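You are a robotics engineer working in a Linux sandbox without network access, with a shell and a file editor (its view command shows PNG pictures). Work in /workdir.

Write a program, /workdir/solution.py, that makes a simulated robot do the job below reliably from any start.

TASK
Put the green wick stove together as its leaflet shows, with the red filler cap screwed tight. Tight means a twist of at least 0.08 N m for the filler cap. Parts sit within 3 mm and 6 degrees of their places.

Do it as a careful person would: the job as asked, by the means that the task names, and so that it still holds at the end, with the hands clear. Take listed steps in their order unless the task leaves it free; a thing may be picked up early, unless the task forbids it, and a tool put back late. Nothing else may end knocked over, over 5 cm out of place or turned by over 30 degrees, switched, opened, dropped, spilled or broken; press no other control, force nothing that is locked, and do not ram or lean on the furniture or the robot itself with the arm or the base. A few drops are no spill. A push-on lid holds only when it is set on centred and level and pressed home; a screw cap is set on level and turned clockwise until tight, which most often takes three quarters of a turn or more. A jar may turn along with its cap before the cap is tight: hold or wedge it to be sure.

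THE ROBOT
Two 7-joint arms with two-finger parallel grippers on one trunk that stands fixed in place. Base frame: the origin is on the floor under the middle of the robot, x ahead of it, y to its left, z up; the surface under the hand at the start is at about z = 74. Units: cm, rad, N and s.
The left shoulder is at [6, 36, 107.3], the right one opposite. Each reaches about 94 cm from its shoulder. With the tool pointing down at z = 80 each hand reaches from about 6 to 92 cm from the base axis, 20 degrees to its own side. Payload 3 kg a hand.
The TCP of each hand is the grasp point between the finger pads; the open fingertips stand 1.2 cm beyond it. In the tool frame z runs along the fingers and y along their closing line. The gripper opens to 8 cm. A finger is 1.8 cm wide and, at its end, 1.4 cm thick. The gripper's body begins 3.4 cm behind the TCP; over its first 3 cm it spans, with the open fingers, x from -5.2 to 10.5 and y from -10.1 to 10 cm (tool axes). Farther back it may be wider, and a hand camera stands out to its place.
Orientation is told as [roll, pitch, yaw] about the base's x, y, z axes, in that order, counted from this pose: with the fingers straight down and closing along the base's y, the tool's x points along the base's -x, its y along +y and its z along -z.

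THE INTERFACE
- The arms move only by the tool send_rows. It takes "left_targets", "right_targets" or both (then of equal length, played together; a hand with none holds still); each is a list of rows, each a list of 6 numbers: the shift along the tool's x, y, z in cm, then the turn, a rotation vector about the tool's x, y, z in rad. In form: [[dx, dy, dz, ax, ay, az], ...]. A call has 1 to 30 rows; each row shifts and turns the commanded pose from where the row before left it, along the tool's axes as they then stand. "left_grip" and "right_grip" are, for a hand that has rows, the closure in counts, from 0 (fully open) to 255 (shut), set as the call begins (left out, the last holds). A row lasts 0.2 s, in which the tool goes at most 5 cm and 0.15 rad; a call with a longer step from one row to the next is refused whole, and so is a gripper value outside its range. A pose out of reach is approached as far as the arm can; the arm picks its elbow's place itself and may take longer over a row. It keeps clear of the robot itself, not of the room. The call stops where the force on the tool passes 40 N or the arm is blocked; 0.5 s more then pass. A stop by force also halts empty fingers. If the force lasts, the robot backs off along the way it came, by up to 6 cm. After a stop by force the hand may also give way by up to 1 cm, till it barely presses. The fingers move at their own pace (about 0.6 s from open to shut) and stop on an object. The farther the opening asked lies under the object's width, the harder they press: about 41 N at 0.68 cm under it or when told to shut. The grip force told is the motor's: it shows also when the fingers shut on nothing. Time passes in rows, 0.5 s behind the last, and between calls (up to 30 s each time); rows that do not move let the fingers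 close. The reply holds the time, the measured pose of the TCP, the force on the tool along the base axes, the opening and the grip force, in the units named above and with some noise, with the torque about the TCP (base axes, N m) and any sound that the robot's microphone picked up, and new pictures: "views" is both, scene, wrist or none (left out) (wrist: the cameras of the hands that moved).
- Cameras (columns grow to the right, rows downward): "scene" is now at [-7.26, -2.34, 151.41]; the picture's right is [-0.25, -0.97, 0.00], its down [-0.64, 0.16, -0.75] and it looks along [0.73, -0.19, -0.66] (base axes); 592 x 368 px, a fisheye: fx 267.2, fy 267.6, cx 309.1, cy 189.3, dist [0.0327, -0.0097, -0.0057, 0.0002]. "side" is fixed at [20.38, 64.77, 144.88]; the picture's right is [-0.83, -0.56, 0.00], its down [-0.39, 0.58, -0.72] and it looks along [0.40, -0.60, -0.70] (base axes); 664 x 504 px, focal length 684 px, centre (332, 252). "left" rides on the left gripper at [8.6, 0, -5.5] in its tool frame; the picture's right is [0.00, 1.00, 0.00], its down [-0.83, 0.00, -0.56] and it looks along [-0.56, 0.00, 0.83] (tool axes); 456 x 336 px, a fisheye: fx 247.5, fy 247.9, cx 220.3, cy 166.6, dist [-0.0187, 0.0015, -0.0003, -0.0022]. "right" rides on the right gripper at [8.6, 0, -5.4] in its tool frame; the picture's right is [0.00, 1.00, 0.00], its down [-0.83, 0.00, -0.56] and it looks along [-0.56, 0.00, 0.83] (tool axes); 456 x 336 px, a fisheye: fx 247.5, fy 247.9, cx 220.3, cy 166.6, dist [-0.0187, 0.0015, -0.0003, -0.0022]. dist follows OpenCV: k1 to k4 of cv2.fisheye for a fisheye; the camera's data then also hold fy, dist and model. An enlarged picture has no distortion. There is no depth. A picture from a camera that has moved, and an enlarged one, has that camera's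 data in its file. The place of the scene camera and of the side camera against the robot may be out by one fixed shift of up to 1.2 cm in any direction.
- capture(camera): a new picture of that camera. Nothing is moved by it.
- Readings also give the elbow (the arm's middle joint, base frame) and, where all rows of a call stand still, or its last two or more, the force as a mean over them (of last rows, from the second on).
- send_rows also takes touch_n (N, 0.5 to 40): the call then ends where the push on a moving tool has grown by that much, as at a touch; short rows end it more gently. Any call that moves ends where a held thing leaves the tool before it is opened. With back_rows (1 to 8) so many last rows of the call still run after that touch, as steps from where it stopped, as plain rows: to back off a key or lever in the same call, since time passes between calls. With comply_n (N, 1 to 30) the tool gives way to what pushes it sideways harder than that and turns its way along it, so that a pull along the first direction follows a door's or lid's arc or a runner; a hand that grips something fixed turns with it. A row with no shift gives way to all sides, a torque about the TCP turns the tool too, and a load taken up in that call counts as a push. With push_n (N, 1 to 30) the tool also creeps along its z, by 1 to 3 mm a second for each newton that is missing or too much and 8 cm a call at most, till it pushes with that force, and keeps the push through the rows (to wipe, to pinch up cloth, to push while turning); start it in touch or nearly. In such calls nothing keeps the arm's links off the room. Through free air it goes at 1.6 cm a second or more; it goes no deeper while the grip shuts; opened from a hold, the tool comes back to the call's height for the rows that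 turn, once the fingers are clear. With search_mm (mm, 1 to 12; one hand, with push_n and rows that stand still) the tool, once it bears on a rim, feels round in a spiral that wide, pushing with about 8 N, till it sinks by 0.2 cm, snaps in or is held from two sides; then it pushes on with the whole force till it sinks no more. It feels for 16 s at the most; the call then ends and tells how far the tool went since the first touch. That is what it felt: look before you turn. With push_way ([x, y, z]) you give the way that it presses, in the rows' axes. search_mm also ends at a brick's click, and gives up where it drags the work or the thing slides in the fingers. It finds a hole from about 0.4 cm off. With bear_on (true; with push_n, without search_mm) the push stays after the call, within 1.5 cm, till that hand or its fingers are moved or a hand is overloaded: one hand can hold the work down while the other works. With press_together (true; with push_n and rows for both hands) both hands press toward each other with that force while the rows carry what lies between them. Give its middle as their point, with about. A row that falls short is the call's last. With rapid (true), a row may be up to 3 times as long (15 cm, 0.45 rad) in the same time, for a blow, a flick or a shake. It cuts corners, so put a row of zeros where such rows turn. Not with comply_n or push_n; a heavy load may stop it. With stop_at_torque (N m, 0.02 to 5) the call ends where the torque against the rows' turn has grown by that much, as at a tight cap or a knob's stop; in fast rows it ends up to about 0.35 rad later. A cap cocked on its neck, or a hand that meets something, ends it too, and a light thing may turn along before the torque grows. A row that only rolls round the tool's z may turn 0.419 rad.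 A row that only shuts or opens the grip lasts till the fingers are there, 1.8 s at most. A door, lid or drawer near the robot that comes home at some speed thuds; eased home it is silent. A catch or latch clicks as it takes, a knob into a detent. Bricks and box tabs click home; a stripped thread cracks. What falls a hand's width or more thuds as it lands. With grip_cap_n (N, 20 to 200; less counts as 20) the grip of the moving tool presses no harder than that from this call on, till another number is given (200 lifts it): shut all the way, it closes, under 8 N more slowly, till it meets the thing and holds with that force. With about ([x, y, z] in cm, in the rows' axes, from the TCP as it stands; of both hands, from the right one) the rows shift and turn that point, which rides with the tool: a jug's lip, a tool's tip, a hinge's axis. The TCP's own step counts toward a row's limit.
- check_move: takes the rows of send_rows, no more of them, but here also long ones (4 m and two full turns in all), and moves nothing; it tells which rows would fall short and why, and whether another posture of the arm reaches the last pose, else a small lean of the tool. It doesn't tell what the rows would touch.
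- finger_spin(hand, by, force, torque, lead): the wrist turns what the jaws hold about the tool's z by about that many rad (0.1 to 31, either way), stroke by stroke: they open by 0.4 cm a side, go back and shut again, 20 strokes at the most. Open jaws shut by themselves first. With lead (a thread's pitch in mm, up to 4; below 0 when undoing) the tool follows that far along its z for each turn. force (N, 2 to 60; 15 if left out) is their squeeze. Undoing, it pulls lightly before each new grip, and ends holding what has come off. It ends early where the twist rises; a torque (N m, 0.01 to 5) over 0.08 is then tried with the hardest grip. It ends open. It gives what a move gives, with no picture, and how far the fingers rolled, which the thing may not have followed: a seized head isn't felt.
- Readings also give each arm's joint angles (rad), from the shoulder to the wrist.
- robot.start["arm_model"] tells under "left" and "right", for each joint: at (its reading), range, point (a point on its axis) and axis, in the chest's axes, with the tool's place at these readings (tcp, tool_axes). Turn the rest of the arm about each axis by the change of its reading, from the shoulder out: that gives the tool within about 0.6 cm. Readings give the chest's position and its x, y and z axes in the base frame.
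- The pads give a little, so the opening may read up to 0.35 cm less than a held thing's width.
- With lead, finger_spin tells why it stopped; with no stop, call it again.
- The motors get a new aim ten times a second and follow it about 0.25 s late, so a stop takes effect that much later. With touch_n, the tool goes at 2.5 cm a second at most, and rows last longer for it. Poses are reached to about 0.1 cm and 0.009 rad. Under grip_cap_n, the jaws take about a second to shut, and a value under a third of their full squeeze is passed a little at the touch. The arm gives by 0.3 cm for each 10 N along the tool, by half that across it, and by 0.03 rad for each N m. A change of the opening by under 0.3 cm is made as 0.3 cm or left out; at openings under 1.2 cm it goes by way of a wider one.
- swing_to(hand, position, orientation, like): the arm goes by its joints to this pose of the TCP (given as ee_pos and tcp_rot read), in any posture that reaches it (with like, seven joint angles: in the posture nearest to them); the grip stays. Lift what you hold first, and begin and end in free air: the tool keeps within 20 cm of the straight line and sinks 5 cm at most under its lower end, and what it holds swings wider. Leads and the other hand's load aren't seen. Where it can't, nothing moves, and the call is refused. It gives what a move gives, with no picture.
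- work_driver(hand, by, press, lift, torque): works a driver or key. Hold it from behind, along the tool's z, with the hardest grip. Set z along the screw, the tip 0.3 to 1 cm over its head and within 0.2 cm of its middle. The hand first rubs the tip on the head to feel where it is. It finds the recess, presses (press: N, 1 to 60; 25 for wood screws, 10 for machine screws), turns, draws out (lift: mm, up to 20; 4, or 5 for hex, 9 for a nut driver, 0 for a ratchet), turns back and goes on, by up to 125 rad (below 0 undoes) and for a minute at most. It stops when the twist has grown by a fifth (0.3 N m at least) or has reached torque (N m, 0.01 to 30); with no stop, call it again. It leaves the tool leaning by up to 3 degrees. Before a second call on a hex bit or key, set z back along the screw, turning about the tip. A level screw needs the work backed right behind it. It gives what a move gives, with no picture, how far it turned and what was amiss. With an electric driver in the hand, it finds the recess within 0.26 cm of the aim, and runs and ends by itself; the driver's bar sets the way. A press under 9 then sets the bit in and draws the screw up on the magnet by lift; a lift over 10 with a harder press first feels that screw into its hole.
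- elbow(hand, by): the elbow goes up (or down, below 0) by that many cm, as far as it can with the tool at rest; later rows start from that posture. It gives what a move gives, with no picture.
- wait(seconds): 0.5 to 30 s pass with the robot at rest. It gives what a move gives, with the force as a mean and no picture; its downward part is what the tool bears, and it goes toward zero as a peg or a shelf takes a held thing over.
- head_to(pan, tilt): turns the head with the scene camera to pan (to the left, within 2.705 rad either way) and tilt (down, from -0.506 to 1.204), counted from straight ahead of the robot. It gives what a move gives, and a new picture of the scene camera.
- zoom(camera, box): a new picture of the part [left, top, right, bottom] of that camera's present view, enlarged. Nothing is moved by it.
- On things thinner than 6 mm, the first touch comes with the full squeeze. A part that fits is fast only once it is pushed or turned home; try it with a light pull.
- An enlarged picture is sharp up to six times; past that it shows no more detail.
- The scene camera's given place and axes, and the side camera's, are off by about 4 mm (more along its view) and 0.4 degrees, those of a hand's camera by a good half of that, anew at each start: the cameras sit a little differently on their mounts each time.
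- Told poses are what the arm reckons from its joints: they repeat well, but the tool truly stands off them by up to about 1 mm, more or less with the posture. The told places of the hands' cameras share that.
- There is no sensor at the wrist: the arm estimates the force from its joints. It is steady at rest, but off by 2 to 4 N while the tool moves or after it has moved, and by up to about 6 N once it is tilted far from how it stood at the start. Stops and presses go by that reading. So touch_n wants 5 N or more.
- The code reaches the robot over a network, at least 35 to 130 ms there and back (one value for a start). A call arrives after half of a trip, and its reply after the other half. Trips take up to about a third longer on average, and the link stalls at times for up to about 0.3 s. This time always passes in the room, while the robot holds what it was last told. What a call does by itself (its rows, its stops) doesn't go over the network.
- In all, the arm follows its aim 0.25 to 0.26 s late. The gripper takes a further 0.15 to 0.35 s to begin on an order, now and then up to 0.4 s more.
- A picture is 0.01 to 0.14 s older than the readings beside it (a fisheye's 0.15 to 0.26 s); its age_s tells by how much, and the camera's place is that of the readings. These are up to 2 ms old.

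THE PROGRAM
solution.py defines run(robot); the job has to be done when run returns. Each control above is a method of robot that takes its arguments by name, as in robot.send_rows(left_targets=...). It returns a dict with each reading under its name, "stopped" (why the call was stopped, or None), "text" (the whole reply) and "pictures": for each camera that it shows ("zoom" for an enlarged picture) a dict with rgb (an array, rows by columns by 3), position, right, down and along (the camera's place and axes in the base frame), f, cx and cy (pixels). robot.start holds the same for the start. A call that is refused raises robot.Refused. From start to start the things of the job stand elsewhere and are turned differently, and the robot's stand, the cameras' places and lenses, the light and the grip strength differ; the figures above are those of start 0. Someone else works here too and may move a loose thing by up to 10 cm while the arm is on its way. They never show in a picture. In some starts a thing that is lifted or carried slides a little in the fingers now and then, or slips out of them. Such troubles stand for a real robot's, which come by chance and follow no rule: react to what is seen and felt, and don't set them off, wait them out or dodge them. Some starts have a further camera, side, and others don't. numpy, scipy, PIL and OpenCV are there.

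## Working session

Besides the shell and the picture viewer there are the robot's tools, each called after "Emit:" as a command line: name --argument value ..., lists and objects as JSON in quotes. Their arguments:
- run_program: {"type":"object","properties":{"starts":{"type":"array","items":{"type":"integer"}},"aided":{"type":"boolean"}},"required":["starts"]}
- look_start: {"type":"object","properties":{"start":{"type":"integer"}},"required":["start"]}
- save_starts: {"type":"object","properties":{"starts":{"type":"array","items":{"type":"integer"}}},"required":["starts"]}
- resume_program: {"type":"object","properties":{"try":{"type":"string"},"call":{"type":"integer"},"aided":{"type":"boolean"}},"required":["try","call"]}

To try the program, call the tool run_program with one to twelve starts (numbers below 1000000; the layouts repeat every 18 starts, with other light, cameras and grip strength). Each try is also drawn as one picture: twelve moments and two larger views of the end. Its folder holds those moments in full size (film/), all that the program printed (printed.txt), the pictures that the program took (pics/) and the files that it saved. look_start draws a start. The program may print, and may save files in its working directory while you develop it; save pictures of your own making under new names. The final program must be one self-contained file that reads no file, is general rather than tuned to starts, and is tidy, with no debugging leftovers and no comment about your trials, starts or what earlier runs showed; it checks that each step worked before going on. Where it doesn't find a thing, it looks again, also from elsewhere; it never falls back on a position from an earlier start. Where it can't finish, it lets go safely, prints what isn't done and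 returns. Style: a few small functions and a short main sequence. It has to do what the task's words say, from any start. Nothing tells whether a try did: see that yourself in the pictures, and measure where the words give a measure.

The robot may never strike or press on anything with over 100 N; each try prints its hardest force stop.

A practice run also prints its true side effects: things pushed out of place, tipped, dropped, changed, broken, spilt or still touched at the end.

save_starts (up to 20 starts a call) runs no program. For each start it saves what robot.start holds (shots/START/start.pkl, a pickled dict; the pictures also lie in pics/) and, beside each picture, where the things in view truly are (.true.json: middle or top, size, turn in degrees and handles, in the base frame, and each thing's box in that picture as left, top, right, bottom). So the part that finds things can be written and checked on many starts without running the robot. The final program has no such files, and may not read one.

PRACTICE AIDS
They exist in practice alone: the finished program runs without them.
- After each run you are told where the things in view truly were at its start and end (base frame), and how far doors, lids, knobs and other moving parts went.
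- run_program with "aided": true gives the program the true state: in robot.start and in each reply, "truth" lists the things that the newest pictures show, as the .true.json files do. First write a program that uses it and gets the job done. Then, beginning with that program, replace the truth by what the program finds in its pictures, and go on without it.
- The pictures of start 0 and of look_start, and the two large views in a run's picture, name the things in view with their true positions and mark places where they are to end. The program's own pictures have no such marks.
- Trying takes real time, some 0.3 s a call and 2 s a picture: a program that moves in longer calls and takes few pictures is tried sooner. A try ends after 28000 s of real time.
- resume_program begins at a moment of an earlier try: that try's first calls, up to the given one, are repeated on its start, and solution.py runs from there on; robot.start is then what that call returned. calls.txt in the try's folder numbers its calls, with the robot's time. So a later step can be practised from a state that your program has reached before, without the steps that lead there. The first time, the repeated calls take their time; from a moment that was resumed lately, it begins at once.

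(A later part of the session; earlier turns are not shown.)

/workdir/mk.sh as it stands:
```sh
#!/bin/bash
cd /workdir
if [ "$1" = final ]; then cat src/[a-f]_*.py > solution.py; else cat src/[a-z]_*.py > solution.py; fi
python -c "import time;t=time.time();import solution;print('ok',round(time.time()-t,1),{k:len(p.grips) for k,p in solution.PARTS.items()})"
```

```bash
cd /workdir && cat src/d_bench.py src/e_find.py
```

```text
# ---------------------------------------------------------------- the bench

FIXTURES = {"board": BOARD, "leaflet": LEAFLET, "base": BASE}
LOOSE = (1, 1, 1, 0.3, 0.3, 0.3)
SNUG = (0.3, 0.3, 0.3, 0.05, 0.05, 0.05)
LEVEL = (1, 1, 0.005, 0.001, 0.001, 0.3)
SURE = {CAP: 0.65, RING: 0.6, INNER: 0.73, OUTER: 0.68, SHIELD: 0.6, LEG: 0.6, SUPPORT: 0.55}


def shape_of(name):
    return FIXTURES[name] if name in FIXTURES else PARTS[name].shape


def grounded(shape, poses):
    """Poses shifted so that the shape's middle is over the origin and its lowest point at height 0."""
    poses = frame(-place_of(poses)) @ poses @ frame(-shape.middle)
    return lift(-apply(poses, shape.cloud)[..., 2].min(-1)) @ poses


@functools.lru_cache(maxsize=None)
def rests(shape):
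    """The ways in which a shape may rest on the origin."""
    if shape is BASE or shape is LEAFLET:
        return spin(np.radians(np.arange(-180, 180, 10) if shape is BASE else np.arange(-40, 41, 5)))
    tips = {CAP: (28, 90), INNER: (14, 90), OUTER: (14, 90), SHIELD: (90,), LEG: (77, 90, 103)}.get(shape, ())
    ways = [spin(np.radians(np.arange(0, 120, 10)))] if shape is SUPPORT else [] if shape is LEG else [[np.eye(4)]]
    ways += [spin(ROUND if tip > 45 else ROUND[::3]) @ pitch(np.radians(tip)) for tip in tips]
    return grounded(shape, np.concatenate(ways))


def grid(middle, spans, step):
    sides = [spaced(centre - span, centre + span, step) for centre, span in zip(middle, spans)]
    return np.stack(np.meshgrid(*sides), -1).reshape(-1, 3)


class Bench:
    """The robot's arms and cameras, and where it believes things to be."""

    def __init__(self, robot):
        self.link = Link(robot)
        self.arms = [Arm(self.link, side) for side in ("left", "right")]
        self.head = Camera(self.link, "scene")
        self.poses = {}
        self.mounted = []
        self.tight = False

    def middle(self, name):
        return apply(self.poses[name], shape_of(name).middle[None])[0]

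    def bodies(self, but=()):
        """Shapes and poses of the things that stand about."""
        held = [arm.holding for arm in self.arms]
        return [(shape_of(name), pose) for name, pose in self.poses.items() if name not in (*but, *held)]

    def cloud(self, near, within, but=()):
        cloud = np.concatenate([np.zeros((0, 3))] + [apply(pose, shape.cloud) for shape, pose in self.bodies(but)])
        return cloud[(norm((cloud - near)[:, :2], axis=1) < within) & (cloud[:, 2] > BOARD_TOP - 0.1)]

    def ground(self, points):
        """The height of the board or the table under points."""
        if "board" not in self.poses:
            return np.full(points.shape[:-1], BOARD_TOP)
        on_board = (np.abs(apply(inv(self.poses["board"]), points)[..., :2]) < BOARD.cloud.max(0)[:2]).all(-1)
        return np.where(on_board, BOARD_TOP, TABLE)

    def guesses(self, name, middle, spans, step):
        """Resting poses of a thing all over a patch, where no other thing is known to be."""
        shape, places = shape_of(name), grid(middle, (*spans, 0), step)
        places[:, 2] = TABLE if shape is LEAFLET else self.ground(places)
        if name in LEGS:
            on_board = apply(inv(self.poses["board"]), places)[:, :2]
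            places[((on_board > RACK[0, :2]) & (on_board < RACK[1, :2])).all(-1), 2] += RACK[1, 2]
        for other, pose in self.bodies(but=(name, "board")):
            taken = cKDTree(apply(pose, np.r_[other.cloud, other.cloud * [0.4, 0.4, 1]])[:, :2])
            room = 4 if other is LEAFLET else min(shape.cloud[:, 0].max() - 0.3, 3.5)
            places = places[taken.query(places[:, :2])[0] > room]
        return (frame(places)[:, None] @ rests(shape)).reshape(-1, 4, 4)

    def headroom(self, name, pose):
        """How far a thing's lowest point is above the ground; below zero where it is surely under it."""
        points = apply(pose, shape_of(name).cloud)
        heights, ground = points[:, 2], self.ground(points)
        return max((heights - ground).min(), 0) + min(heights.min() - ground.min(), 0)

    def note(self, name, pose):
        """Keeps a thing's pose, resting it on the ground if it is about there."""
        headroom = self.headroom(name, pose)
        self.poses[name] = lift(-headroom) @ pose if headroom < 0.5 else pose

    def free_seats(self, name):
        """The places on the stove where a part may go."""
        taken = [place_of(self.poses[other]) for other in self.mounted if PARTS[other] is PARTS[name]]
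        seats = self.poses["base"] @ PARTS[name].seats
        return seats[[all(norm(place_of(seat) - place) > 3 for place in taken) for seat in seats]]

    def shift_base(self, pose):
        for name in self.mounted:
            self.poses[name] = pose @ inv(self.poses["base"]) @ self.poses[name]
        self.poses["base"] = pose

    # ---- moving about

    def crowding(self, arm, poses, opening, cloud):
        """What tool poses cost for coming near things; infinite where the hand would touch one."""
        hand = hand_shape(opening)
        corners = apply(poses, hand.cloud)
        gaps = hand.gaps(poses, cloud)
        wrist = arm.wrist(poses)
        fingers = gaps[:, :4].min(-1)
        body = np.minimum(gaps[:, 4:].min(-1), norm(cloud - wrist[:, None], axis=-1).min(-1, initial=20) - 8)
        clear = (fingers > 0.1) & (body > 0.4) & ((corners[..., 2] - self.ground(corners)).min(-1) > 0.15)
        cost = 0.15 / np.clip(fingers, 0.1, 2) + 1.2 / np.clip(body, 0.1, 4)
        return np.where(clear & (wrist[:, 2] > BOARD_TOP + 8), cost, np.inf)

    def cost(self, arm, poses, opening, rise, but=()):
        """What it costs to have the tool at each of many poses."""
        flat = poses.reshape(-1, 4, 4)
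        cost = arm.strain(flat, rise)
        fit = np.isfinite(cost)
        if fit.any():
            cloud = self.cloud(place_of(flat[fit]).mean(0), 30, but)
            cloud = cloud[cloud[:, 2] > place_of(flat[fit])[:, 2].min() - 7]
            cost[fit] += in_batches(lambda batch: self.crowding(arm, batch, opening, cloud), flat[fit], 50)
        return cost.reshape(poses.shape[:-2])

    def travel(self, arm, target):
        """Takes the tool up, across and down to a pose, no higher than it must go to pass over things."""
        if target is not arm.rest:
            self.park(self.other_arm(arm))
        start, cloud = arm.pose, self.cloud(place_of(target), 200)
        for height in np.arange(min(start[2, 3], target[2, 3]), 125, 1.5):
            ends = [lift(max(height - pose[2, 3], 0)) @ pose for pose in (start, target)]
            way = arm.path(*ends, 3, 0.25)
            near = cloud[cloud[:, 2] > height - 22]
            near = near[cKDTree(place_of(way)[:, :2]).query(near[:, :2])[0] < 25]
            gap = min(arm.hand.gaps(way, near).min(), apply(way, arm.hand.cloud)[..., 2].min() - BOARD_TOP)
            if arm.holding:
                bounds, load = PARTS[arm.holding].bounds, way @ arm.held
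                gap = min(gap, bounds.gaps(load, near).min() - 1, apply(load, bounds.cloud)[..., 2].min() - BOARD_TOP - 1)
            if gap > 2.5:
                break
        for pose in (*ends, target):
            if np.abs(inv(pose) @ arm.pose - np.eye(4)).max() > 0.03:
                arm.move(pose, 3.0 if arm.holding else 4.0)

    def park(self, *arms):
        for arm in arms:
            if norm(place_of(arm.pose) - place_of(arm.rest)) > 2:
                self.travel(arm, arm.rest)
                arm.tuck_elbow()

    def nearest_arm(self, point):
        return self.arms[int(point[1] < self.poses["base"][1, 3])]

    def other_arm(self, arm):
        return self.arms[arm is self.arms[0]]

    # ---- looking

    def look(self, arm, name, pose=None, margin=1.5, share=0.75):
        """A hand camera's view of a thing, with what may hide it."""
        self.link.call("wait", seconds=0.5)
        points = apply(self.poses[name] if pose is None else pose, shape_of(name).cloud)
        view = arm.camera.enlarge(arm.pose @ arm.mount, points, margin)
        view.screens, view.share = [(arm.hand, arm.pose)] + self.bodies(but=(name,)), share
        if arm.holding not in (None, name):
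            view.screens.append((shape_of(arm.holding), arm.pose @ arm.held))
        return view

    def hidden(self, name, points, eyes):
        """The share of some points that other things hide from each eye."""
        hidden = np.zeros((len(eyes), len(points)), bool)
        for shape, pose in self.bodies(but=(name,)):
            if norm(apply(pose, shape.middle[None]) - points.mean(0)) < shape.radius + 20:
                hidden |= shape.hides(apply(inv(pose), points), apply(inv(pose), eyes)[:, None])
        return hidden.mean(1)

    def visit(self, arm, name, earlier=(), distance=9.0):
        """Takes a hand camera to where it sees a thing well, away from where earlier views were taken."""
        shape, middle = shape_of(name), self.middle(name)
        points = apply(self.poses[name], shape.cloud[::len(shape.cloud) // 25])
        aside = unit(np.cross(middle - arm.shoulder, UP))
        away = max(points[:, 2].max() - middle[2], shape.radius) + distance
        poses = np.concatenate([frame(middle, lean * aside) @ spin(ROUND) @ DOWN @ lift(-away - further)
                                for lean in (-0.35, 0, 0.25, 0.5) for further in (0, 6)])
        eyes = place_of(poses @ arm.mount)
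        cost = self.cost(arm, poses, 8.0, 0.0) + 4 * self.hidden(name, points, eyes)
        cost += 0.04 * norm(eyes - middle, axis=1) + 0.1 * np.abs(arm.angles(poses)[2] - arm.angles(arm.pose)[2])
        for view in earlier:
            cost += 0.2 * np.maximum(13 - norm((eyes - view.eye)[:, :2], axis=1), 0)
        if not np.isfinite(cost.min()):
            raise Trouble(f"no hand gets a view of the {name}")
        self.travel(arm, poses[cost.argmin()])

    def views_of(self, arm, name, distances=(9.0, 9.0), margin=2.0, earlier=()):
        views = []
        for distance in distances:
            self.visit(arm, name, [*earlier, *views], distance)
            views.append(self.look(arm, name, margin=margin))
        return views

    def head_views(self, points, margin, pan=0.0):
        """Views of the head camera about some points, with the arms out of the way."""
        self.park(*self.arms)
        pose = camera_pose(self.link.call("head_to", pan=pan, tilt=0.9)["pictures"]["scene"])
        return [self.head.enlarge(pose, point[None], margin) for point in points]


# ---------------------------------------------------------------- finding things

SURVEY_ORDER = ("heat shield", *LEGS, "outer chimney", "inner chimney", "burner ring", "pan support", "filler cap")


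def calibrate(bench, camera, views, doubt):
    """Learns a camera's mount and colour cast from views of the base; gives the base's pose."""
    def place(unknowns, view):
        seen = view.pose @ inv(frame(unknowns[:, 6:9], unknowns[:, 9:])) @ inv(view.pose)
        return seen @ nudge(base, unknowns[:, :6], BASE.middle)

    base = bench.poses["base"]
    fits = [refine(BASE, views, place, doubt, np.geomspace(reach, 0.05, 14)) for reach in (0.6, 1.0, 1.8)]
    unknowns, agreed = max(fits, key=lambda fit: fit[1])
    if agreed < 0.6:
        raise Trouble(f"the {camera.name} camera's views of the base don't agree")
    base = nudge(base, unknowns[:6], BASE.middle)
    camera.error = camera.error @ frame(unknowns[6:9], unknowns[9:])
    wood = apply(base, around(np.radians(np.r_[35:145, 215:325]), 11.5))
    tones = [[view.read(tone, view.project(wood)) for tone in view.tones()[:2]] for view in views]
    tones = np.concatenate(tones, axis=1)
    camera.tint = camera.tint + np.median(tones[:, tones[0] > np.median(tones[0])], axis=1) - [0.22, -0.33]
    return base


def neck_side(pose, views):
    """Of the three turns of the base at which its sockets fit, the one at which the neck does."""
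    options = pose @ spin(THIRDS)
    mouths = apply(options, NECK + around(ROUND, 0.6) + 6 * UP)
    green = sum(view.read(view.map(View.colour, "green"), view.project(mouths)).mean(-1) for view in views)
    return options[green.argmin()]


def glimpse_base(bench, near, pan):
    """The base's pose in a close view of the head camera, and that view."""
    views = bench.head_views([place_of(near) + BASE.middle], 15, pan)
    merit, pose = search(BASE, views, bench.guesses("base", place_of(near), (3, 3), 0.6), LEVEL)
    if merit < 0.5:
        raise Trouble("the base is not in view")
    return neck_side(pose, views), views[0]


def find_base(bench, pan):
    """Finds the base with the head camera, then fixes its pose and all three cameras' mounts from close by."""
    middle = around(np.array(pan), 58.0) + BOARD_TOP * UP
    rough = search(BASE, bench.head_views([middle], 55, pan), bench.guesses("base", middle, (36, 40), 2.0), LEVEL)[1]
    bench.poses["base"] = glimpse_base(bench, rough, pan)[0]
    for arm in bench.arms[::-1]:
        views = bench.views_of(arm, "base", (9.0, 15.0, 9.0), 3.0)
        guesses = frame(grid((0, 0, 0), (3, 3, 0), 0.5)) @ bench.poses["base"]
        bench.poses["base"] = neck_side(search(BASE, views, guesses, LEVEL)[1], views)
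        bench.poses["base"] = calibrate(bench, arm.camera, views, (*LEVEL, 0.25, 0.25, 0.4, 0.005, 0.005, 0.005))
    seen, view = glimpse_base(bench, bench.poses["base"], 0.0)
    shift = inv(view.pose) @ frame(place_of(bench.poses["base"]) - place_of(seen)) @ view.pose
    bench.head.error, view.pose = bench.head.error @ shift, view.pose @ shift
    calibrate(bench, bench.head, [view], (1e-4,) * 6 + (0.8, 0.8, 0.8, 0.005, 0.005, 0.005))


def track_base(bench, arm, viewpoints=0):
    """Follows the base, which slides when it is pushed, from here or from new viewpoints; gives how far it has gone."""
    believed, earlier = bench.poses["base"], []
    if viewpoints:
        earlier = bench.views_of(arm, "base", [9.0] * (viewpoints - 1))
        bench.visit(arm, "base", earlier)
    for span, step, turns in ((1, 0.33, np.arange(-0.1, 0.11, 0.05)), (12, 1.0, np.arange(-0.9, 0.91, 0.15))):
        views = [*earlier, bench.look(arm, "base", margin=span + 1, share=0.1)]
        guesses = frame(grid((0, 0, 0), (span, span, 0), step))[:, None] @ believed @ spin(turns)
        merit, pose = refit(BASE, views, believed, guesses, (0.3, 0.3, 0.005, 0.001, 0.001, 0.03))
        if merit > 0.52:
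            bench.shift_base(pose)
            break
    return norm(place_of(bench.poses["base"]) - place_of(believed))


def spot(bench, name, views, guesses, doubt=(1, 1, 0.3, 0.1, 0.1, 0.3), least=0.45):
    """Notes where a thing is if one of the guesses leads to it; tells whether one did."""
    if len(guesses):
        for view in views:
            view.screens = bench.bodies(but=(name,))
        merit, pose = search(shape_of(name), views, guesses, doubt)
        if merit > least:
            bench.poses[name] = pose
            return True
    return False


def spot_leg(bench, name, views):
    """Notes where a leg stands: in its hole of the rack, or else somewhere on the board."""
    board, upright = bench.poses["board"], (0.3, 0.3, 0.1, 0.01, 0.01, 0.01)
    if not spot(bench, name, views, board @ frame(grid(RACK_HOLES[LEGS.index(name)], (0.6, 0.6, 0), 0.3)), upright, 0.3):
        spot(bench, name, views, board @ frame(grid((0, 0, 0), (12, 43, 0), 0.5)), upright, 0.55)


def survey(bench):
    """Notes where the board, the leaflet and the loose parts are, as the head camera shows them."""
    middle = place_of(bench.poses["base"])
    tiles = bench.head_views([middle + (2, y, 2) for y in (-44, -15, 14, 38)], 23)
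    under_base = frame(grid((0, 0, 0), (10, 10, 0), 1.0)) @ bench.poses["base"]
    if "board" not in bench.poses and not spot(bench, "board", tiles, under_base, LEVEL, 0.0):
        raise Trouble("the parts board is not in view")
    beyond = middle + (30, 12, 0)
    spot(bench, "leaflet", bench.head_views([beyond + 12 * UP], 42), bench.guesses("leaflet", beyond, (14, 24), 1.5), LEVEL)
    loose = [name for name in SURVEY_ORDER if name not in bench.mounted]
    for name in loose:
        bench.poses.pop(name, None)
    for name in loose:
        if name in LEGS:
            spot_leg(bench, name, tiles)
        else:
            spot(bench, name, tiles, bench.guesses(name, middle + (0, -5, 0), (24, 54), 1.0))


def sweep(bench, name):
    """Looks for a part from above with the hand cameras, along the whole board and beside it."""
    for y, x in [(y, x) for y in (-45, -20, 15, 38) for x in (-12, 12)]:
        point = place_of(bench.poses["base"]) + (x, y, 0)
        arm = bench.nearest_arm(point)
        poses = frame(grid(point + 30 * UP, (12, 12, 0), 6))[:, None] @ spin(ROUND[::2]) @ DOWN
        aim = (poses @ arm.mount @ lift(42.0))[..., :2, 3]
        cost = bench.cost(arm, poses, 8.0, 0.0) + 0.2 * norm(aim - point[:2], axis=-1)
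        if np.isfinite(cost.min()):
            bench.travel(arm, poses.reshape(-1, 4, 4)[cost.argmin()])
            bench.link.call("wait", seconds=0.5)
            view = arm.camera.enlarge(arm.pose @ arm.mount, point[None], 19)
            if spot(bench, name, [view], bench.guesses(name, point, (16, 16), 0.8), least=0.5 if name in LEGS else 0.62):
                yield


def right_way_up(name, pose, views):
    """The outer chimney's ends differ only in the first row of holes, which is whole at its top."""
    if PARTS[name].shape is not OUTER or tilt_of(pose) < 0.8:
        return pose
    flipped = pose @ lift(9.2) @ pitch(np.pi)
    if tilt_of(flipped) < 0.8:
        return flipped

    def holes(pose):
        total = 0
        for view in views:
            eye = apply(inv(pose), view.eye[None])[0]
            arc = around(np.arctan2(eye[1], eye[0]) + np.linspace(-0.7, 0.7, 60), 2.75)
            band = arc + np.outer([8.68, 8.74, 8.8], UP)[:, None]
            total += np.log(view.read(view.image, view.project(apply(pose, band)))[..., 1]).std(-1).mean()
        return total
    return max(pose, flipped, key=holes)


def fit_nearby(bench, name, views):
    """Gives (merit, pose) for a part about where it is believed to be: as it was, askew, or fallen over."""
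    shape, believed = shape_of(name), bench.poses[name]
    slides = np.arange(0.4 if tilt_of(believed) < 0.3 else -2.8, 3.1, 0.4)
    fit = refit(shape, views, believed, frame(grid((0, 0, 0), (1.2, 1.2, 0.4), 0.4)) @ believed, SNUG, slides)
    if fit[0] < 0.75 or tilt_of(fit[1]) > 0.1:
        askew = nudge(believed, DICE.normal(size=(2400, 6)) * [1, 1, 1, 0.2, 0.2, 0.2], shape.middle)
        for guesses in (askew, bench.guesses(name, bench.middle(name), (1.5, 1.5), 0.5)):
            if len(guesses):
                fit = max(fit, search(shape, views, guesses, LOOSE), key=merit_of)
    return fit


def inspect(bench, name, earlier=()):
    """Fits a part in two close views, and in two more if there is doubt; gives the views if it is there."""
    shape, believed = shape_of(name), bench.poses[name]
    arm = bench.nearest_arm(bench.middle(name))
    on_stove = norm((bench.middle(name) - bench.middle("base"))[:2]) < BASE.radius
    if shape is SUPPORT:
        track_base(bench, arm, viewpoints=3)
    views = bench.views_of(arm, name, earlier=earlier)
    if on_stove and shape is not SUPPORT:
        track_base(bench, arm)
    merit, pose = fit_nearby(bench, name, views)
    strayed = cKDTree(apply(believed, shape.cloud)).query(apply(pose, shape.cloud))[0].max() > 2
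    least = SURE[shape] - 0.08 * (tilt_of(pose) > 0.8 or on_stove and not strayed)
    sure = merit > least and bench.headroom(name, pose) > -0.6
    if not earlier and merit > 0.45 and (strayed or not sure):
        bench.poses[name] = pose
        return inspect(bench, name, views[:1])
    if not sure:
        return None
    bench.note(name, right_way_up(name, pose, views))
    return views


def whereabouts(bench, name):
    """Tries one idea after another of where a part is: as noted, near there, on the board, in its seat, or elsewhere."""
    if name in bench.poses:
        yield
        for span in (14, 20):
            middle = bench.middle(name)
            arm = bench.nearest_arm(middle)
            bench.visit(arm, name, distance=span + 2)
            if spot(bench, name, [bench.look(arm, name, margin=span)], bench.guesses(name, middle, (span, span), 0.7)):
                yield
    survey(bench)
    if name in bench.poses:
        yield
    for seat in bench.free_seats(name):
        bench.poses[name] = seat
        yield
    del bench.poses[name]
    yield from sweep(bench, name)


def locate(bench, name):
    """Finds a part exactly; gives the views that show it."""
    for _ in whereabouts(bench, name):
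        views = inspect(bench, name)
        if views:
            return views
    bench.poses.pop(name, None)
    raise Trouble(f"the {name} is nowhere to be seen")
```

```bash
cd /workdir && cat src/f_work.py src/z_dev.py
```

```text
# ---------------------------------------------------------------- planning

def is_seated(bench, name):
    shape, pose = shape_of(name), bench.poses[name]
    top = 2 * shape.middle[None]
    misses = (apply(bench.free_seats(name), top) - apply(pose, top))[:, 0]
    fits = (norm(misses[:, :2], axis=1) < (1.0 if shape is LEG else 0.3)) & (np.abs(misses[:, 2]) < 0.25)
    return fits.any() and tilt_of(pose) < np.radians(5) and (shape is not CAP or bench.tight)


def free_spots(bench, name, ways):
    """A few roomy places on the board to set a part down, the nearer the better."""
    shape, board = shape_of(name), bench.poses["board"]
    border = shape.cloud[:, 0].max() + 1.5 if tilt_of(ways[0]) < 0.1 else shape.radius + 1
    places = apply(board, grid((0, 0, 0), (12.25 - border, 43 - border, 0), 1.5))
    places[:, 2] = BOARD_TOP
    cloud = bench.cloud(place_of(board), 80, but=(name,))
    room = cKDTree(cloud[cloud[:, 2] > BOARD_TOP + 0.2, :2]).query(places[:, :2])[0] - border
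    reach = np.min([norm(places - arm.shoulder, axis=1) for arm in bench.arms], axis=0)
    merit = np.minimum(room, 7) - 0.08 * norm(places - bench.middle(name), axis=1)
    usable = (room > 0) & (reach < 78)
    return [spot @ way for spot in distinct(BASE, frame(places[usable]), merit[usable], 12)[::2] for way in ways]


def handy_lies(bench, name):
    """Places to lay a part from which a hand can take it by its top and stand it up, the easiest first."""
    part = PARTS[name]
    lying = rests(part.shape)[np.abs(rests(part.shape)[:, 2, 2]) < 0.1]
    spots = np.reshape(free_spots(bench, name, lying), (-1, len(lying), 4, 4))
    by_top = spin(np.array([0, np.pi]))[:, None] @ part.grips[np.abs(part.leans - np.pi / 4) < 0.01]
    costs = np.ravel([np.minimum(*(bench.cost(arm, ways[:, None, None] @ by_top, part.approach, 10.0, but=(name,))
                                   for arm in bench.arms)).min((1, 2)) for ways in spots])
    return [spots.reshape(-1, 4, 4)[k] for k in np.argsort(costs)[:10] if costs[k] < costs.min() + 0.4]


def goals(bench, name):
    """Where to take a part, by preference: to its seat, upright onto the board, or to a handier place."""
    shape, pose = shape_of(name), bench.poses[name]
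    yield bench.free_seats(name)[:1], True
    if shape is not LEG:
        yield free_spots(bench, name, [np.eye(4)]), False
    if tilt_of(pose) > 0.8:
        yield handy_lies(bench, name), False
    elif shape is not LEG:
        yield free_spots(bench, name, [grounded(shape, pose)]), False


def transfers(bench, arm, name, places, final):
    """The cheapest ways for an arm to bring a part to one of some places: tool poses at both ends, and the rise there."""
    part, pose = PARTS[name], bench.poses[name]
    picks = pose @ spin(part.turns)[:, None] @ part.grips
    taking = bench.cost(arm, picks, part.approach, 10.0, but=(name,)) + part.weakness
    if tilt_of(pose) > 0.1:
        taking += 4 * np.abs(picks[..., 2, 1])
    usable = np.isfinite(taking.min(0)) & (part.leans < (part.steepest if final else np.inf))
    picks, taking = picks[:, usable], taking[:, usable]
    rise = max(part.stages[0], 17.0 * (name in LEGS)) + 3 if final else 8.0
    options = []
    for rank, goal in enumerate(places if usable.any() else ()):
        sets = goal @ spin(part.turns)[:, None] @ part.grips[usable]
        setting = bench.cost(arm, sets, part.release, rise, but=(name,)) + 0.1 * rank
        rim = apply(goal, around(ROUND, part.shape.cloud[:, 0].max()) + 2.5 * UP)
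        setting += 3 * bench.hidden(name, rim, place_of(sets @ arm.mount).reshape(-1, 3)).reshape(setting.shape)
        options += [(taking[a, k] + setting[b, k], picks[a, k], sets[b, k]) for k in range(usable.sum())
                    for a in np.argsort(taking[:, k])[:2] for b in np.argsort(setting[:, k])[:2]]
    return [(start, end, rise) for cost, start, end in sorted(options, key=lambda option: option[0])[:25] if cost < np.inf]


def plan(bench, name):
    """Chooses an arm, a grip and a goal; gives the arm, the tool's pose on the part, the goal and whether it is the seat."""
    pose = bench.poses[name]
    if PARTS[name].turns is ROUND:
        pose = bench.poses[name] = pose @ spin(np.arctan2(pose[2, 1], pose[2, 0]))
    nearest = bench.nearest_arm(bench.middle(name))
    for places, final in goals(bench, name):
        for arm in (nearest, bench.other_arm(nearest)):
            for start, end, rise in transfers(bench, arm, name, places, final):
                if norm(place_of(arm.pose) - place_of(start)) > 35:
                    bench.visit(arm, name)
                if arm.can_pass([lift(10.0) @ start, start, lift(10.0) @ start, lift(rise) @ end, end]):
                    grip = inv(pose) @ start
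                    return arm, grip, end @ inv(grip), final
    raise Trouble(f"there is no way to take the {name}")


# ---------------------------------------------------------------- handling

def same_turn(name, pose, like):
    turns = PARTS[name].turns
    return respin(pose, like, np.radians(np.arange(0, 360, 0.1)) if turns is ROUND else turns)


def confirm(bench, arm, name, views):
    """Takes a further view of a part that is about to be gripped, to see that it has stayed put."""
    shape, pose = shape_of(name), bench.poses[name]
    view = bench.look(arm, name, share=0.4)
    merit, found = settle(shape, [view], pose, SNUG)
    if merit < 0.5 or norm(place_of(found) - place_of(pose)) > 0.6:
        raise Trouble(f"the {name} is no longer where it was")
    bench.note(name, settle(shape, [*views, view], pose, SNUG)[1])


def examine(bench, arm):
    """Measures how the held part sits in the fingers."""
    name, part = arm.holding, PARTS[arm.holding]
    if arm.grips:
        view = bench.look(arm, name, arm.pose @ arm.held, 2.0, share=0.4)
        down = UP @ arm.pose[:3, :3] * -1
        slides = frame(np.outer(np.arange(-0.6, 3.1, 0.3), down))[:, None] @ pitch(np.arange(-0.3, 0.31, 0.05))
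        guesses = arm.pose @ frame(grid((0, 0, 0), (0.6, 0, 0), 0.3))[:, None, None] @ slides @ arm.held
        merit, pose = refit(part.shape, [view], arm.pose @ arm.held, guesses, SNUG, -np.arange(0.4, 3.1, 0.4))
        if merit > 0.5:
            arm.held = same_turn(name, inv(arm.pose) @ pose, arm.held)
            bench.poses[name] = arm.pose @ arm.held
            return
    raise Trouble(f"the {name} is not in the fingers as it should be")


def unscrew(bench, arm):
    """Frees a cap that sits badly on its neck."""
    bench.tight = False
    bench.link.call("finger_spin", hand=arm.side, by=-25, force=20, torque=0.3, lead=-3)
    if not arm.grips:
        raise Trouble("the filler cap does not come off")


def pick(bench, arm, name, grip, views):
    part = PARTS[name]
    top = apply(bench.poses[name], part.shape.cloud)[:, 2].max()
    tool = bench.poses[name] @ grip
    bench.travel(arm, lift(top + 4.0 - tool[2, 3]) @ tool)
    arm.grip(part.approach)
    confirm(bench, arm, name, views)
    tool = bench.poses[name] @ grip
    arm.move(frame((*place_of(tool)[:2], arm.pose[2, 3])) @ frame(-place_of(tool)) @ tool)
    if arm.feel(tool, 0.4) and arm.pose[2, 3] > tool[2, 3] + 0.3:
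        raise Trouble(f"the hand touched something on its way to the {name}")
    confirm(bench, arm, name, views)
    arm.grip(0)
    arm.holding, arm.held, arm.source = name, inv(arm.pose) @ bench.poses[name], bench.poses[name]
    if part.shape is CAP and norm(place_of(bench.poses[name]) - place_of(bench.free_seats(name)[0])) < 1.8:
        unscrew(bench, arm)
    arm.move(lift(4.5) @ arm.pose, 1.0)
    examine(bench, arm)


def let_go(bench, arm):
    """Opens the fingers a little and draws them up clear of what they held."""
    name = arm.holding
    bench.poses[name] = arm.pose @ arm.held
    arm.grip(max(PARTS[name].release, arm.reading("opening")))
    arm.holding = None
    top = apply(bench.poses[name], shape_of(name).cloud)[:, 2].max()
    arm.move(lift(max(top + 3.5 - arm.pose[2, 3], 2)) @ arm.pose, 1.0)
    arm.grip(8)


def set_down(bench, arm, goal):
    bench.travel(arm, lift(3.0) @ goal @ inv(arm.held))
    examine(bench, arm)
    arm.move(lift(1.5) @ goal @ inv(arm.held))
    arm.feel(lift(-0.7) @ goal @ inv(arm.held), 0.2)
    let_go(bench, arm)


def screw_tight(bench, arm):
    """Turns the cap until the twist rises, and notes whether it did."""
    for _ in range(4):
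        text = bench.link.call("finger_spin", hand=arm.side, by=6.3, force=20, torque=0.13, lead=3)["text"]
        bench.tight = "torque asked for" in text
        if bench.tight:
            break


def thread_pins(bench, arm, goal):
    """Lowers the support's lugs one by one, each over its own pin, since the legs lean in their sockets."""
    tips = np.array([apply(bench.poses[leg], 2 * LEG.middle[None])[0] for leg in LEGS])
    lugs, heights = apply(goal, SOCKETS), np.full(3, 1.7)
    for k, lug in enumerate(lugs):
        aside = (tips[norm(tips - lug, axis=1).argmin()] - lug) * [1, 1, 0]
        for heights[k] in (1.7, 0.75):
            turn = Rotation.align_vectors(SOCKETS + np.outer(heights - heights.mean(), UP), SOCKETS)[0].as_rotvec()
            if arm.feel(frame(aside) @ goal @ frame(heights.mean() * UP, turn) @ inv(arm.held), 0.2):
                return
    arm.feel(lift(0.6) @ goal @ inv(arm.held), 0.2)


def right_legs(bench, arm):
    """Sways the seated support to one side and back, which stands the legs upright in their sockets."""
    middle = arm.pose
    arm.move(frame(0.8 * bench.poses["base"][:3, 0]) @ middle, 0.25)
    arm.move(middle, 0.25)


def lower(bench, arm, seat, lowest):
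    """Lines the held part up over its seat and lowers it stage by stage; tells whether it came to bear."""
    part = PARTS[arm.holding]
    for height, deeper in zip(part.stages, (*part.stages[1:], lowest)):
        examine(bench, arm)
        if part.shape is not SUPPORT and track_base(bench, arm) > 1.5:
            raise Trouble("the base has been moved")
        goal = bench.poses["base"] @ seat
        for _ in range(2):
            arm.move(lift(height) @ goal @ inv(arm.held), 0.5)
        if part.shape is SUPPORT:
            thread_pins(bench, arm, goal)
        if arm.feel(lift(deeper) @ goal @ inv(arm.held)):
            return True
    return False


def insert(bench, arm, goal):
    """Brings the held part into its seat and makes it fast there, trying again where it catches."""
    name, part = arm.holding, PARTS[arm.holding]
    seat = inv(bench.poses["base"]) @ goal
    thread = 1.0 if part.shape is CAP else 0.0
    bench.travel(arm, lift(part.stages[0] + 1.5) @ goal @ inv(arm.held))
    for _ in range(4):
        bears = lower(bench, arm, seat, thread - 0.6)
        examine(bench, arm)
        above = (inv(bench.poses["base"] @ seat) @ bench.poses[name])[2, 3]
        if bears and above < thread + 0.3:
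            break
        arm.move(lift(part.stages[0] - above) @ arm.pose, 1.0)
    else:
        raise Trouble(f"the {name} does not go into its seat")
    if part.shape is CAP:
        screw_tight(bench, arm)
        arm.held = inv(arm.pose) @ bench.poses["base"] @ seat
    if part.shape is SUPPORT:
        right_legs(bench, arm)
    let_go(bench, arm)


def recover(bench):
    """Gets the hands clear after a mishap; a leg goes back where it was, any other part onto the board."""
    for arm in bench.arms:
        name = arm.holding
        if name and arm.grips:
            arm.drive(lift(6.0) @ arm.pose, 1.0)
            spots = [] if name in LEGS else free_spots(bench, name, [grounded(shape_of(name), arm.pose @ arm.held)])
            goal = spots[0] if spots else arm.source
            bench.travel(arm, lift(4.0) @ goal @ inv(arm.held))
            arm.feel(lift(-1.0) @ goal @ inv(arm.held))
            let_go(bench, arm)
        elif name:
            lost, seats = arm.pose @ arm.held, place_of(bench.free_seats(name))
            over_seat = norm((seats - place_of(lost))[:, :2], axis=1).min() < 3
            lost[2, 3] = seats[0, 2] if over_seat else arm.source[2, 3]
            bench.poses[name], arm.holding = lost, None
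        if arm.pose[2, 3] < 100:
            arm.drive(lift(6.0) @ arm.pose, 1.0)
        arm.grip(8)


# ---------------------------------------------------------------- the job

def prepare(bench, attempt):
    find_base(bench, (0.0, 0.5, -0.5)[attempt % 3])
    survey(bench)
    return True


def advance(bench, attempt, name):
    """Looks at a part; tells whether it sits in its place, and otherwise takes it there or a step nearer."""
    if PARTS[name].shape is SUPPORT and attempt and name in bench.poses and not is_seated(bench, name):
        for leg in LEGS:
            inspect(bench, leg)
    views = locate(bench, name)
    if is_seated(bench, name):
        bench.mounted.append(name)
        return True
    arm, grip, goal, final = plan(bench, name)
    pick(bench, arm, name, grip, views)
    (insert if final else set_down)(bench, arm, goal)
    return False


def withdraw(bench, attempt):
    bench.park(*bench.arms)
    return True


def persist(bench, attempts, step, *arguments):
    """Repeats a step till it tells that it is done, clearing the hands after any trouble."""
    troubled = False
    for attempt in range(attempts):
        try:
            if troubled or any(arm.holding for arm in bench.arms):
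                recover(bench)
            troubled = False
            if step(bench, attempt, *arguments):
                return True
        except Trouble as trouble:
            print(f"Trouble: {trouble}.")
            troubled = True
    return False


def run(robot):
    bench = Bench(robot)
    if persist(bench, 4, prepare):
        for name in ORDER:
            if not persist(bench, 14, advance, name):
                break
    persist(bench, 3, withdraw)
    missing = [name for name in ORDER if name not in bench.mounted]
    print("Not done: " + ", ".join(missing) if missing else "The stove is assembled.")


# DEV
import time as _t, pickle as _pk, os as _os, traceback as _tb
np.set_printoptions(precision=2, suppress=True, linewidth=200)
_S = dict(bench=None, n=0, calls=0, truth={}, f=None, depth=0)
def _log(*a):
    if _S['f'] is None: _S['f'] = open('log.txt', 'w')
    b = _S['bench']
    print(f"[{_S['calls']} {b.link.readings['time_s'] if b else 0:.0f}s]", *a, file=_S['f'], flush=True)
_NAMES = {id(BASE): 'stove base', id(CAP): 'filler cap', id(RING): 'burner ring', id(INNER): 'inner chimney', id(OUTER): 'outer chimney', id(SHIELD): 'heat shield', id(LEG): 'stove leg', id(SUPPORT): 'pan support', id(BOARD): 'stove parts board', id(LEAFLET): 'stove leaflet'}
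def _cmp(shape, pose, views):
    c = apply(pose, shape.middle[None])[0]; out = f'{c} tilt {np.degrees(tilt_of(pose)):.1f}'
    T = [t for v in views for t in (v.truth or []) if t['name'] == _NAMES[id(shape)]][::-1]
    if T:
        t = min(T, key=lambda t: round(norm(c - t['centre']), 0))
        if shape is SUPPORT: c = min((apply(pose @ spin(a), np.array([[.9, 0, 1.2]]))[0] for a in THIRDS), key=lambda c: norm(c - t['centre']))
        out += f" err {c - t['centre']} true tilt {t['tilt']}"
    return out
def _draw(shape, pose, views, tag):
    ims = []
    for v in views[-4:]:
        im = v.rgb.copy(); _, px, _, sh = edges(shape, pose, v, 1, v.screens); px = px[sh & v.covers(px)]
        for x, y in np.rint(px).astype(int): im[y:y + 2, x:x + 2] = (0, 255, 255) if shape is CAP else (255, 0, 255)
        ims.append(cv2.resize(im, (456, 456)))
    _S['n'] += 1; _os.makedirs('o', exist_ok=True)
    cv2.imwrite(f"o/{_S['n']:03d}_{tag}.jpg", np.hstack(ims)[..., ::-1]); return _S['n']
def _keep(n, shape, views, extra):
    nm = {id(s): k for k, s in globals().items() if isinstance(s, Shape)}
    _pk.dump(dict(shape=nm[id(shape)], views=[dict(call=v.call, f=v.f, centre=v.centre, pose=v.pose, tint=v.tint, detail=v.detail, truth=v.truth, png=cv2.imencode('.png', v.rgb)[1], screens=[(nm.get(id(s)) or float(2 * s.blocks[0][1][1]), p) for s, p in v.screens]) for v in views], **extra), open(f'o/{n:03d}.pkl', 'wb'))
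_call = Link.call
def call(self, control, **k):
    r = _call(self, control, **k); _S['calls'] += 1; _S['last'] = r
    if r.get('stopped'): _log('   stop', control, str(r['stopped']).replace('the force on the tool changed by as much as was asked; the commanded pose now', 'TOUCH').split(' lies')[0][:110], [r.get(h + '_force') for h in ('left', 'right') if h + '_targets' in k])
    if control == 'check_move' and 'fall short' in r['text']: _log('   check', r['text'][-260:].replace('\n', ' | '))
    if control == 'finger_spin': _log('   spin', r[k['hand'] + '_ee_pos'], r[k['hand'] + '_force'], ' | '.join(l for l in r['text'].split('\n') if not l.startswith(('left_', 'right_', 'chest', 'head', 'time_s'))))
    elif 'sound' in r['text'].lower() or 'heard' in r['text'].lower(): _log('   sound', [l for l in r['text'].split('\n') if 'sound' in l.lower() or 'heard' in l.lower()])
    return r
Link.call = call
_vi = View.__init__
def vi(self, picture, *a):
    _vi(self, picture, *a); self.rgb = picture['rgb']; self.truth = _S['last'].get('truth'); self.call = _S['calls']
View.__init__ = vi
_search, _settle, _refit = search, settle, refit
def _note(shape, views, r, doubt, poses, start=None):
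    who = _tb.extract_stack()[-3].name.replace('fit_nearby', 'inspect'); n = _draw(shape, r[1], views, who); poses = poses.reshape(-1, 4, 4)
    if who != 'spot' or len(views) < 3: _keep(n, shape, views, dict(who=who, pose=r[1], merit=r[0], doubt=doubt, start=start, poses=poses.astype(np.float32) if len(poses) < 3000 else None))
    _log(f'  #{n} {who} {_NAMES[id(shape)]} {r[0]:.2f}', _cmp(shape, r[1], views))
def search(shape, views, poses, doubt, count=4):
    _S['depth'] += 1; r = _search(shape, views, poses, doubt, count); _S['depth'] -= 1
    if not _S['depth']: _note(shape, views, r, doubt, poses)
    return r
def refit(shape, views, pose, poses, doubt, *a):
    _S['depth'] += 1; r = _refit(shape, views, pose, poses, doubt, *a); _S['depth'] -= 1
    _note(shape, views, r, doubt, poses, pose); return r
def settle(shape, views, pose, doubt):
    r = _settle(shape, views, pose, doubt)
    if not _S['depth']:
        who = _tb.extract_stack()[-2].name; n = _draw(shape, r[1], views[-1:], who) if len(views) == 1 else 0
        if n: _keep(n, shape, views, dict(who=who, pose=r[1], merit=r[0], doubt=doubt, start=pose))
        if n: _log(f'  #{n} {who} {_NAMES[id(shape)]} {r[0]:.2f}', _cmp(shape, r[1], views[-1:]))
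    return r
def _wrap(name, after=None):
    f = globals()[name]
    def g(*a, **k):
        t = _t.process_time(); r = f(*a, **k)
        _log(name, *(after(a, r) if after else ())); return r
    globals()[name] = g
def _ang(arm, p):
    l, w, h = arm.angles(p); return f'{place_of(p)} lean {np.degrees(norm(l)):.0f} heading {np.degrees(h):.0f} wound {w:.1f}'
_wrap('calibrate', lambda a, r: (a[1].name, place_of(a[1].error), np.degrees(turn_of(a[1].error)), a[1].tint, place_of(r), np.degrees(turn_of(r)[2]).round(2)))
_wrap('plan', lambda a, r: (a[1], r[0].side, 'final' if r[3] else 'spot', 'grip', place_of(r[1]), np.degrees(tilt_of(r[1] @ DOWN)).round(), 'pick', _ang(r[0], a[0].poses[a[1]] @ r[1]), 'place', _ang(r[0], r[2] @ r[1])))
_wrap('examine', lambda a, r: ('foot in tool', place_of(a[1].held), 'axis', a[1].held[:3, 2], 'opening', a[1].reading('opening')))
_wrap('is_seated', lambda a, r: (a[1], r, place_of(inv(a[0].poses['base']) @ a[0].poses[a[1]])))
_wrap('let_go'); _wrap('recover'); _wrap('survey')
_bi = Bench.__init__
def bi(self, robot): _bi(self, robot); _S['bench'] = self
Bench.__init__ = bi
_ti = Trouble.__init__
def ti(self, *a): _ti(self, *a); _log('TROUBLE', *a)
Trouble.__init__ = ti
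_run = run
def run(robot):
    try: _run(robot)
    except Exception: _log('CRASH', _tb.format_exc()); print('CRASH')
    _log('END', _S['bench'].mounted, f'{_t.process_time():.0f}cpu')
_DROP = ()
_drive = Arm.drive
def drive(self, target, step=4.0, **k):
    if self.holding in _DROP and self.holding not in _S.setdefault('dropped', []) and 'travel' in [f.name for f in _tb.extract_stack()]:
        _S['dropped'].append(self.holding); rng = np.random.default_rng(int(1000 * self.link.readings['time_s']))
        _drive(self, frame((*rng.normal(size=2) * 0.8, rng.uniform(2, 11))) @ self.pose, 3.0); self.grip(3); _log('   test drop')
        return 'the held thing left the tool (test)'
    return _drive(self, target, step, **k)
Arm.drive = drive
```

```bash
cd /workdir && ./mk.sh final && grep -n -i "truth\|DEV\|open(\|pickle\|debug" solution.py; wc -l solution.py
```

```text
ok 0.3 {'filler cap': 59, 'burner ring': 15, 'inner chimney': 79, 'outer chimney': 68, 'heat shield': 54, 'pan support': 20, 'first leg': 65, 'second leg': 65, 'third leg': 65}
1413 solution.py
```

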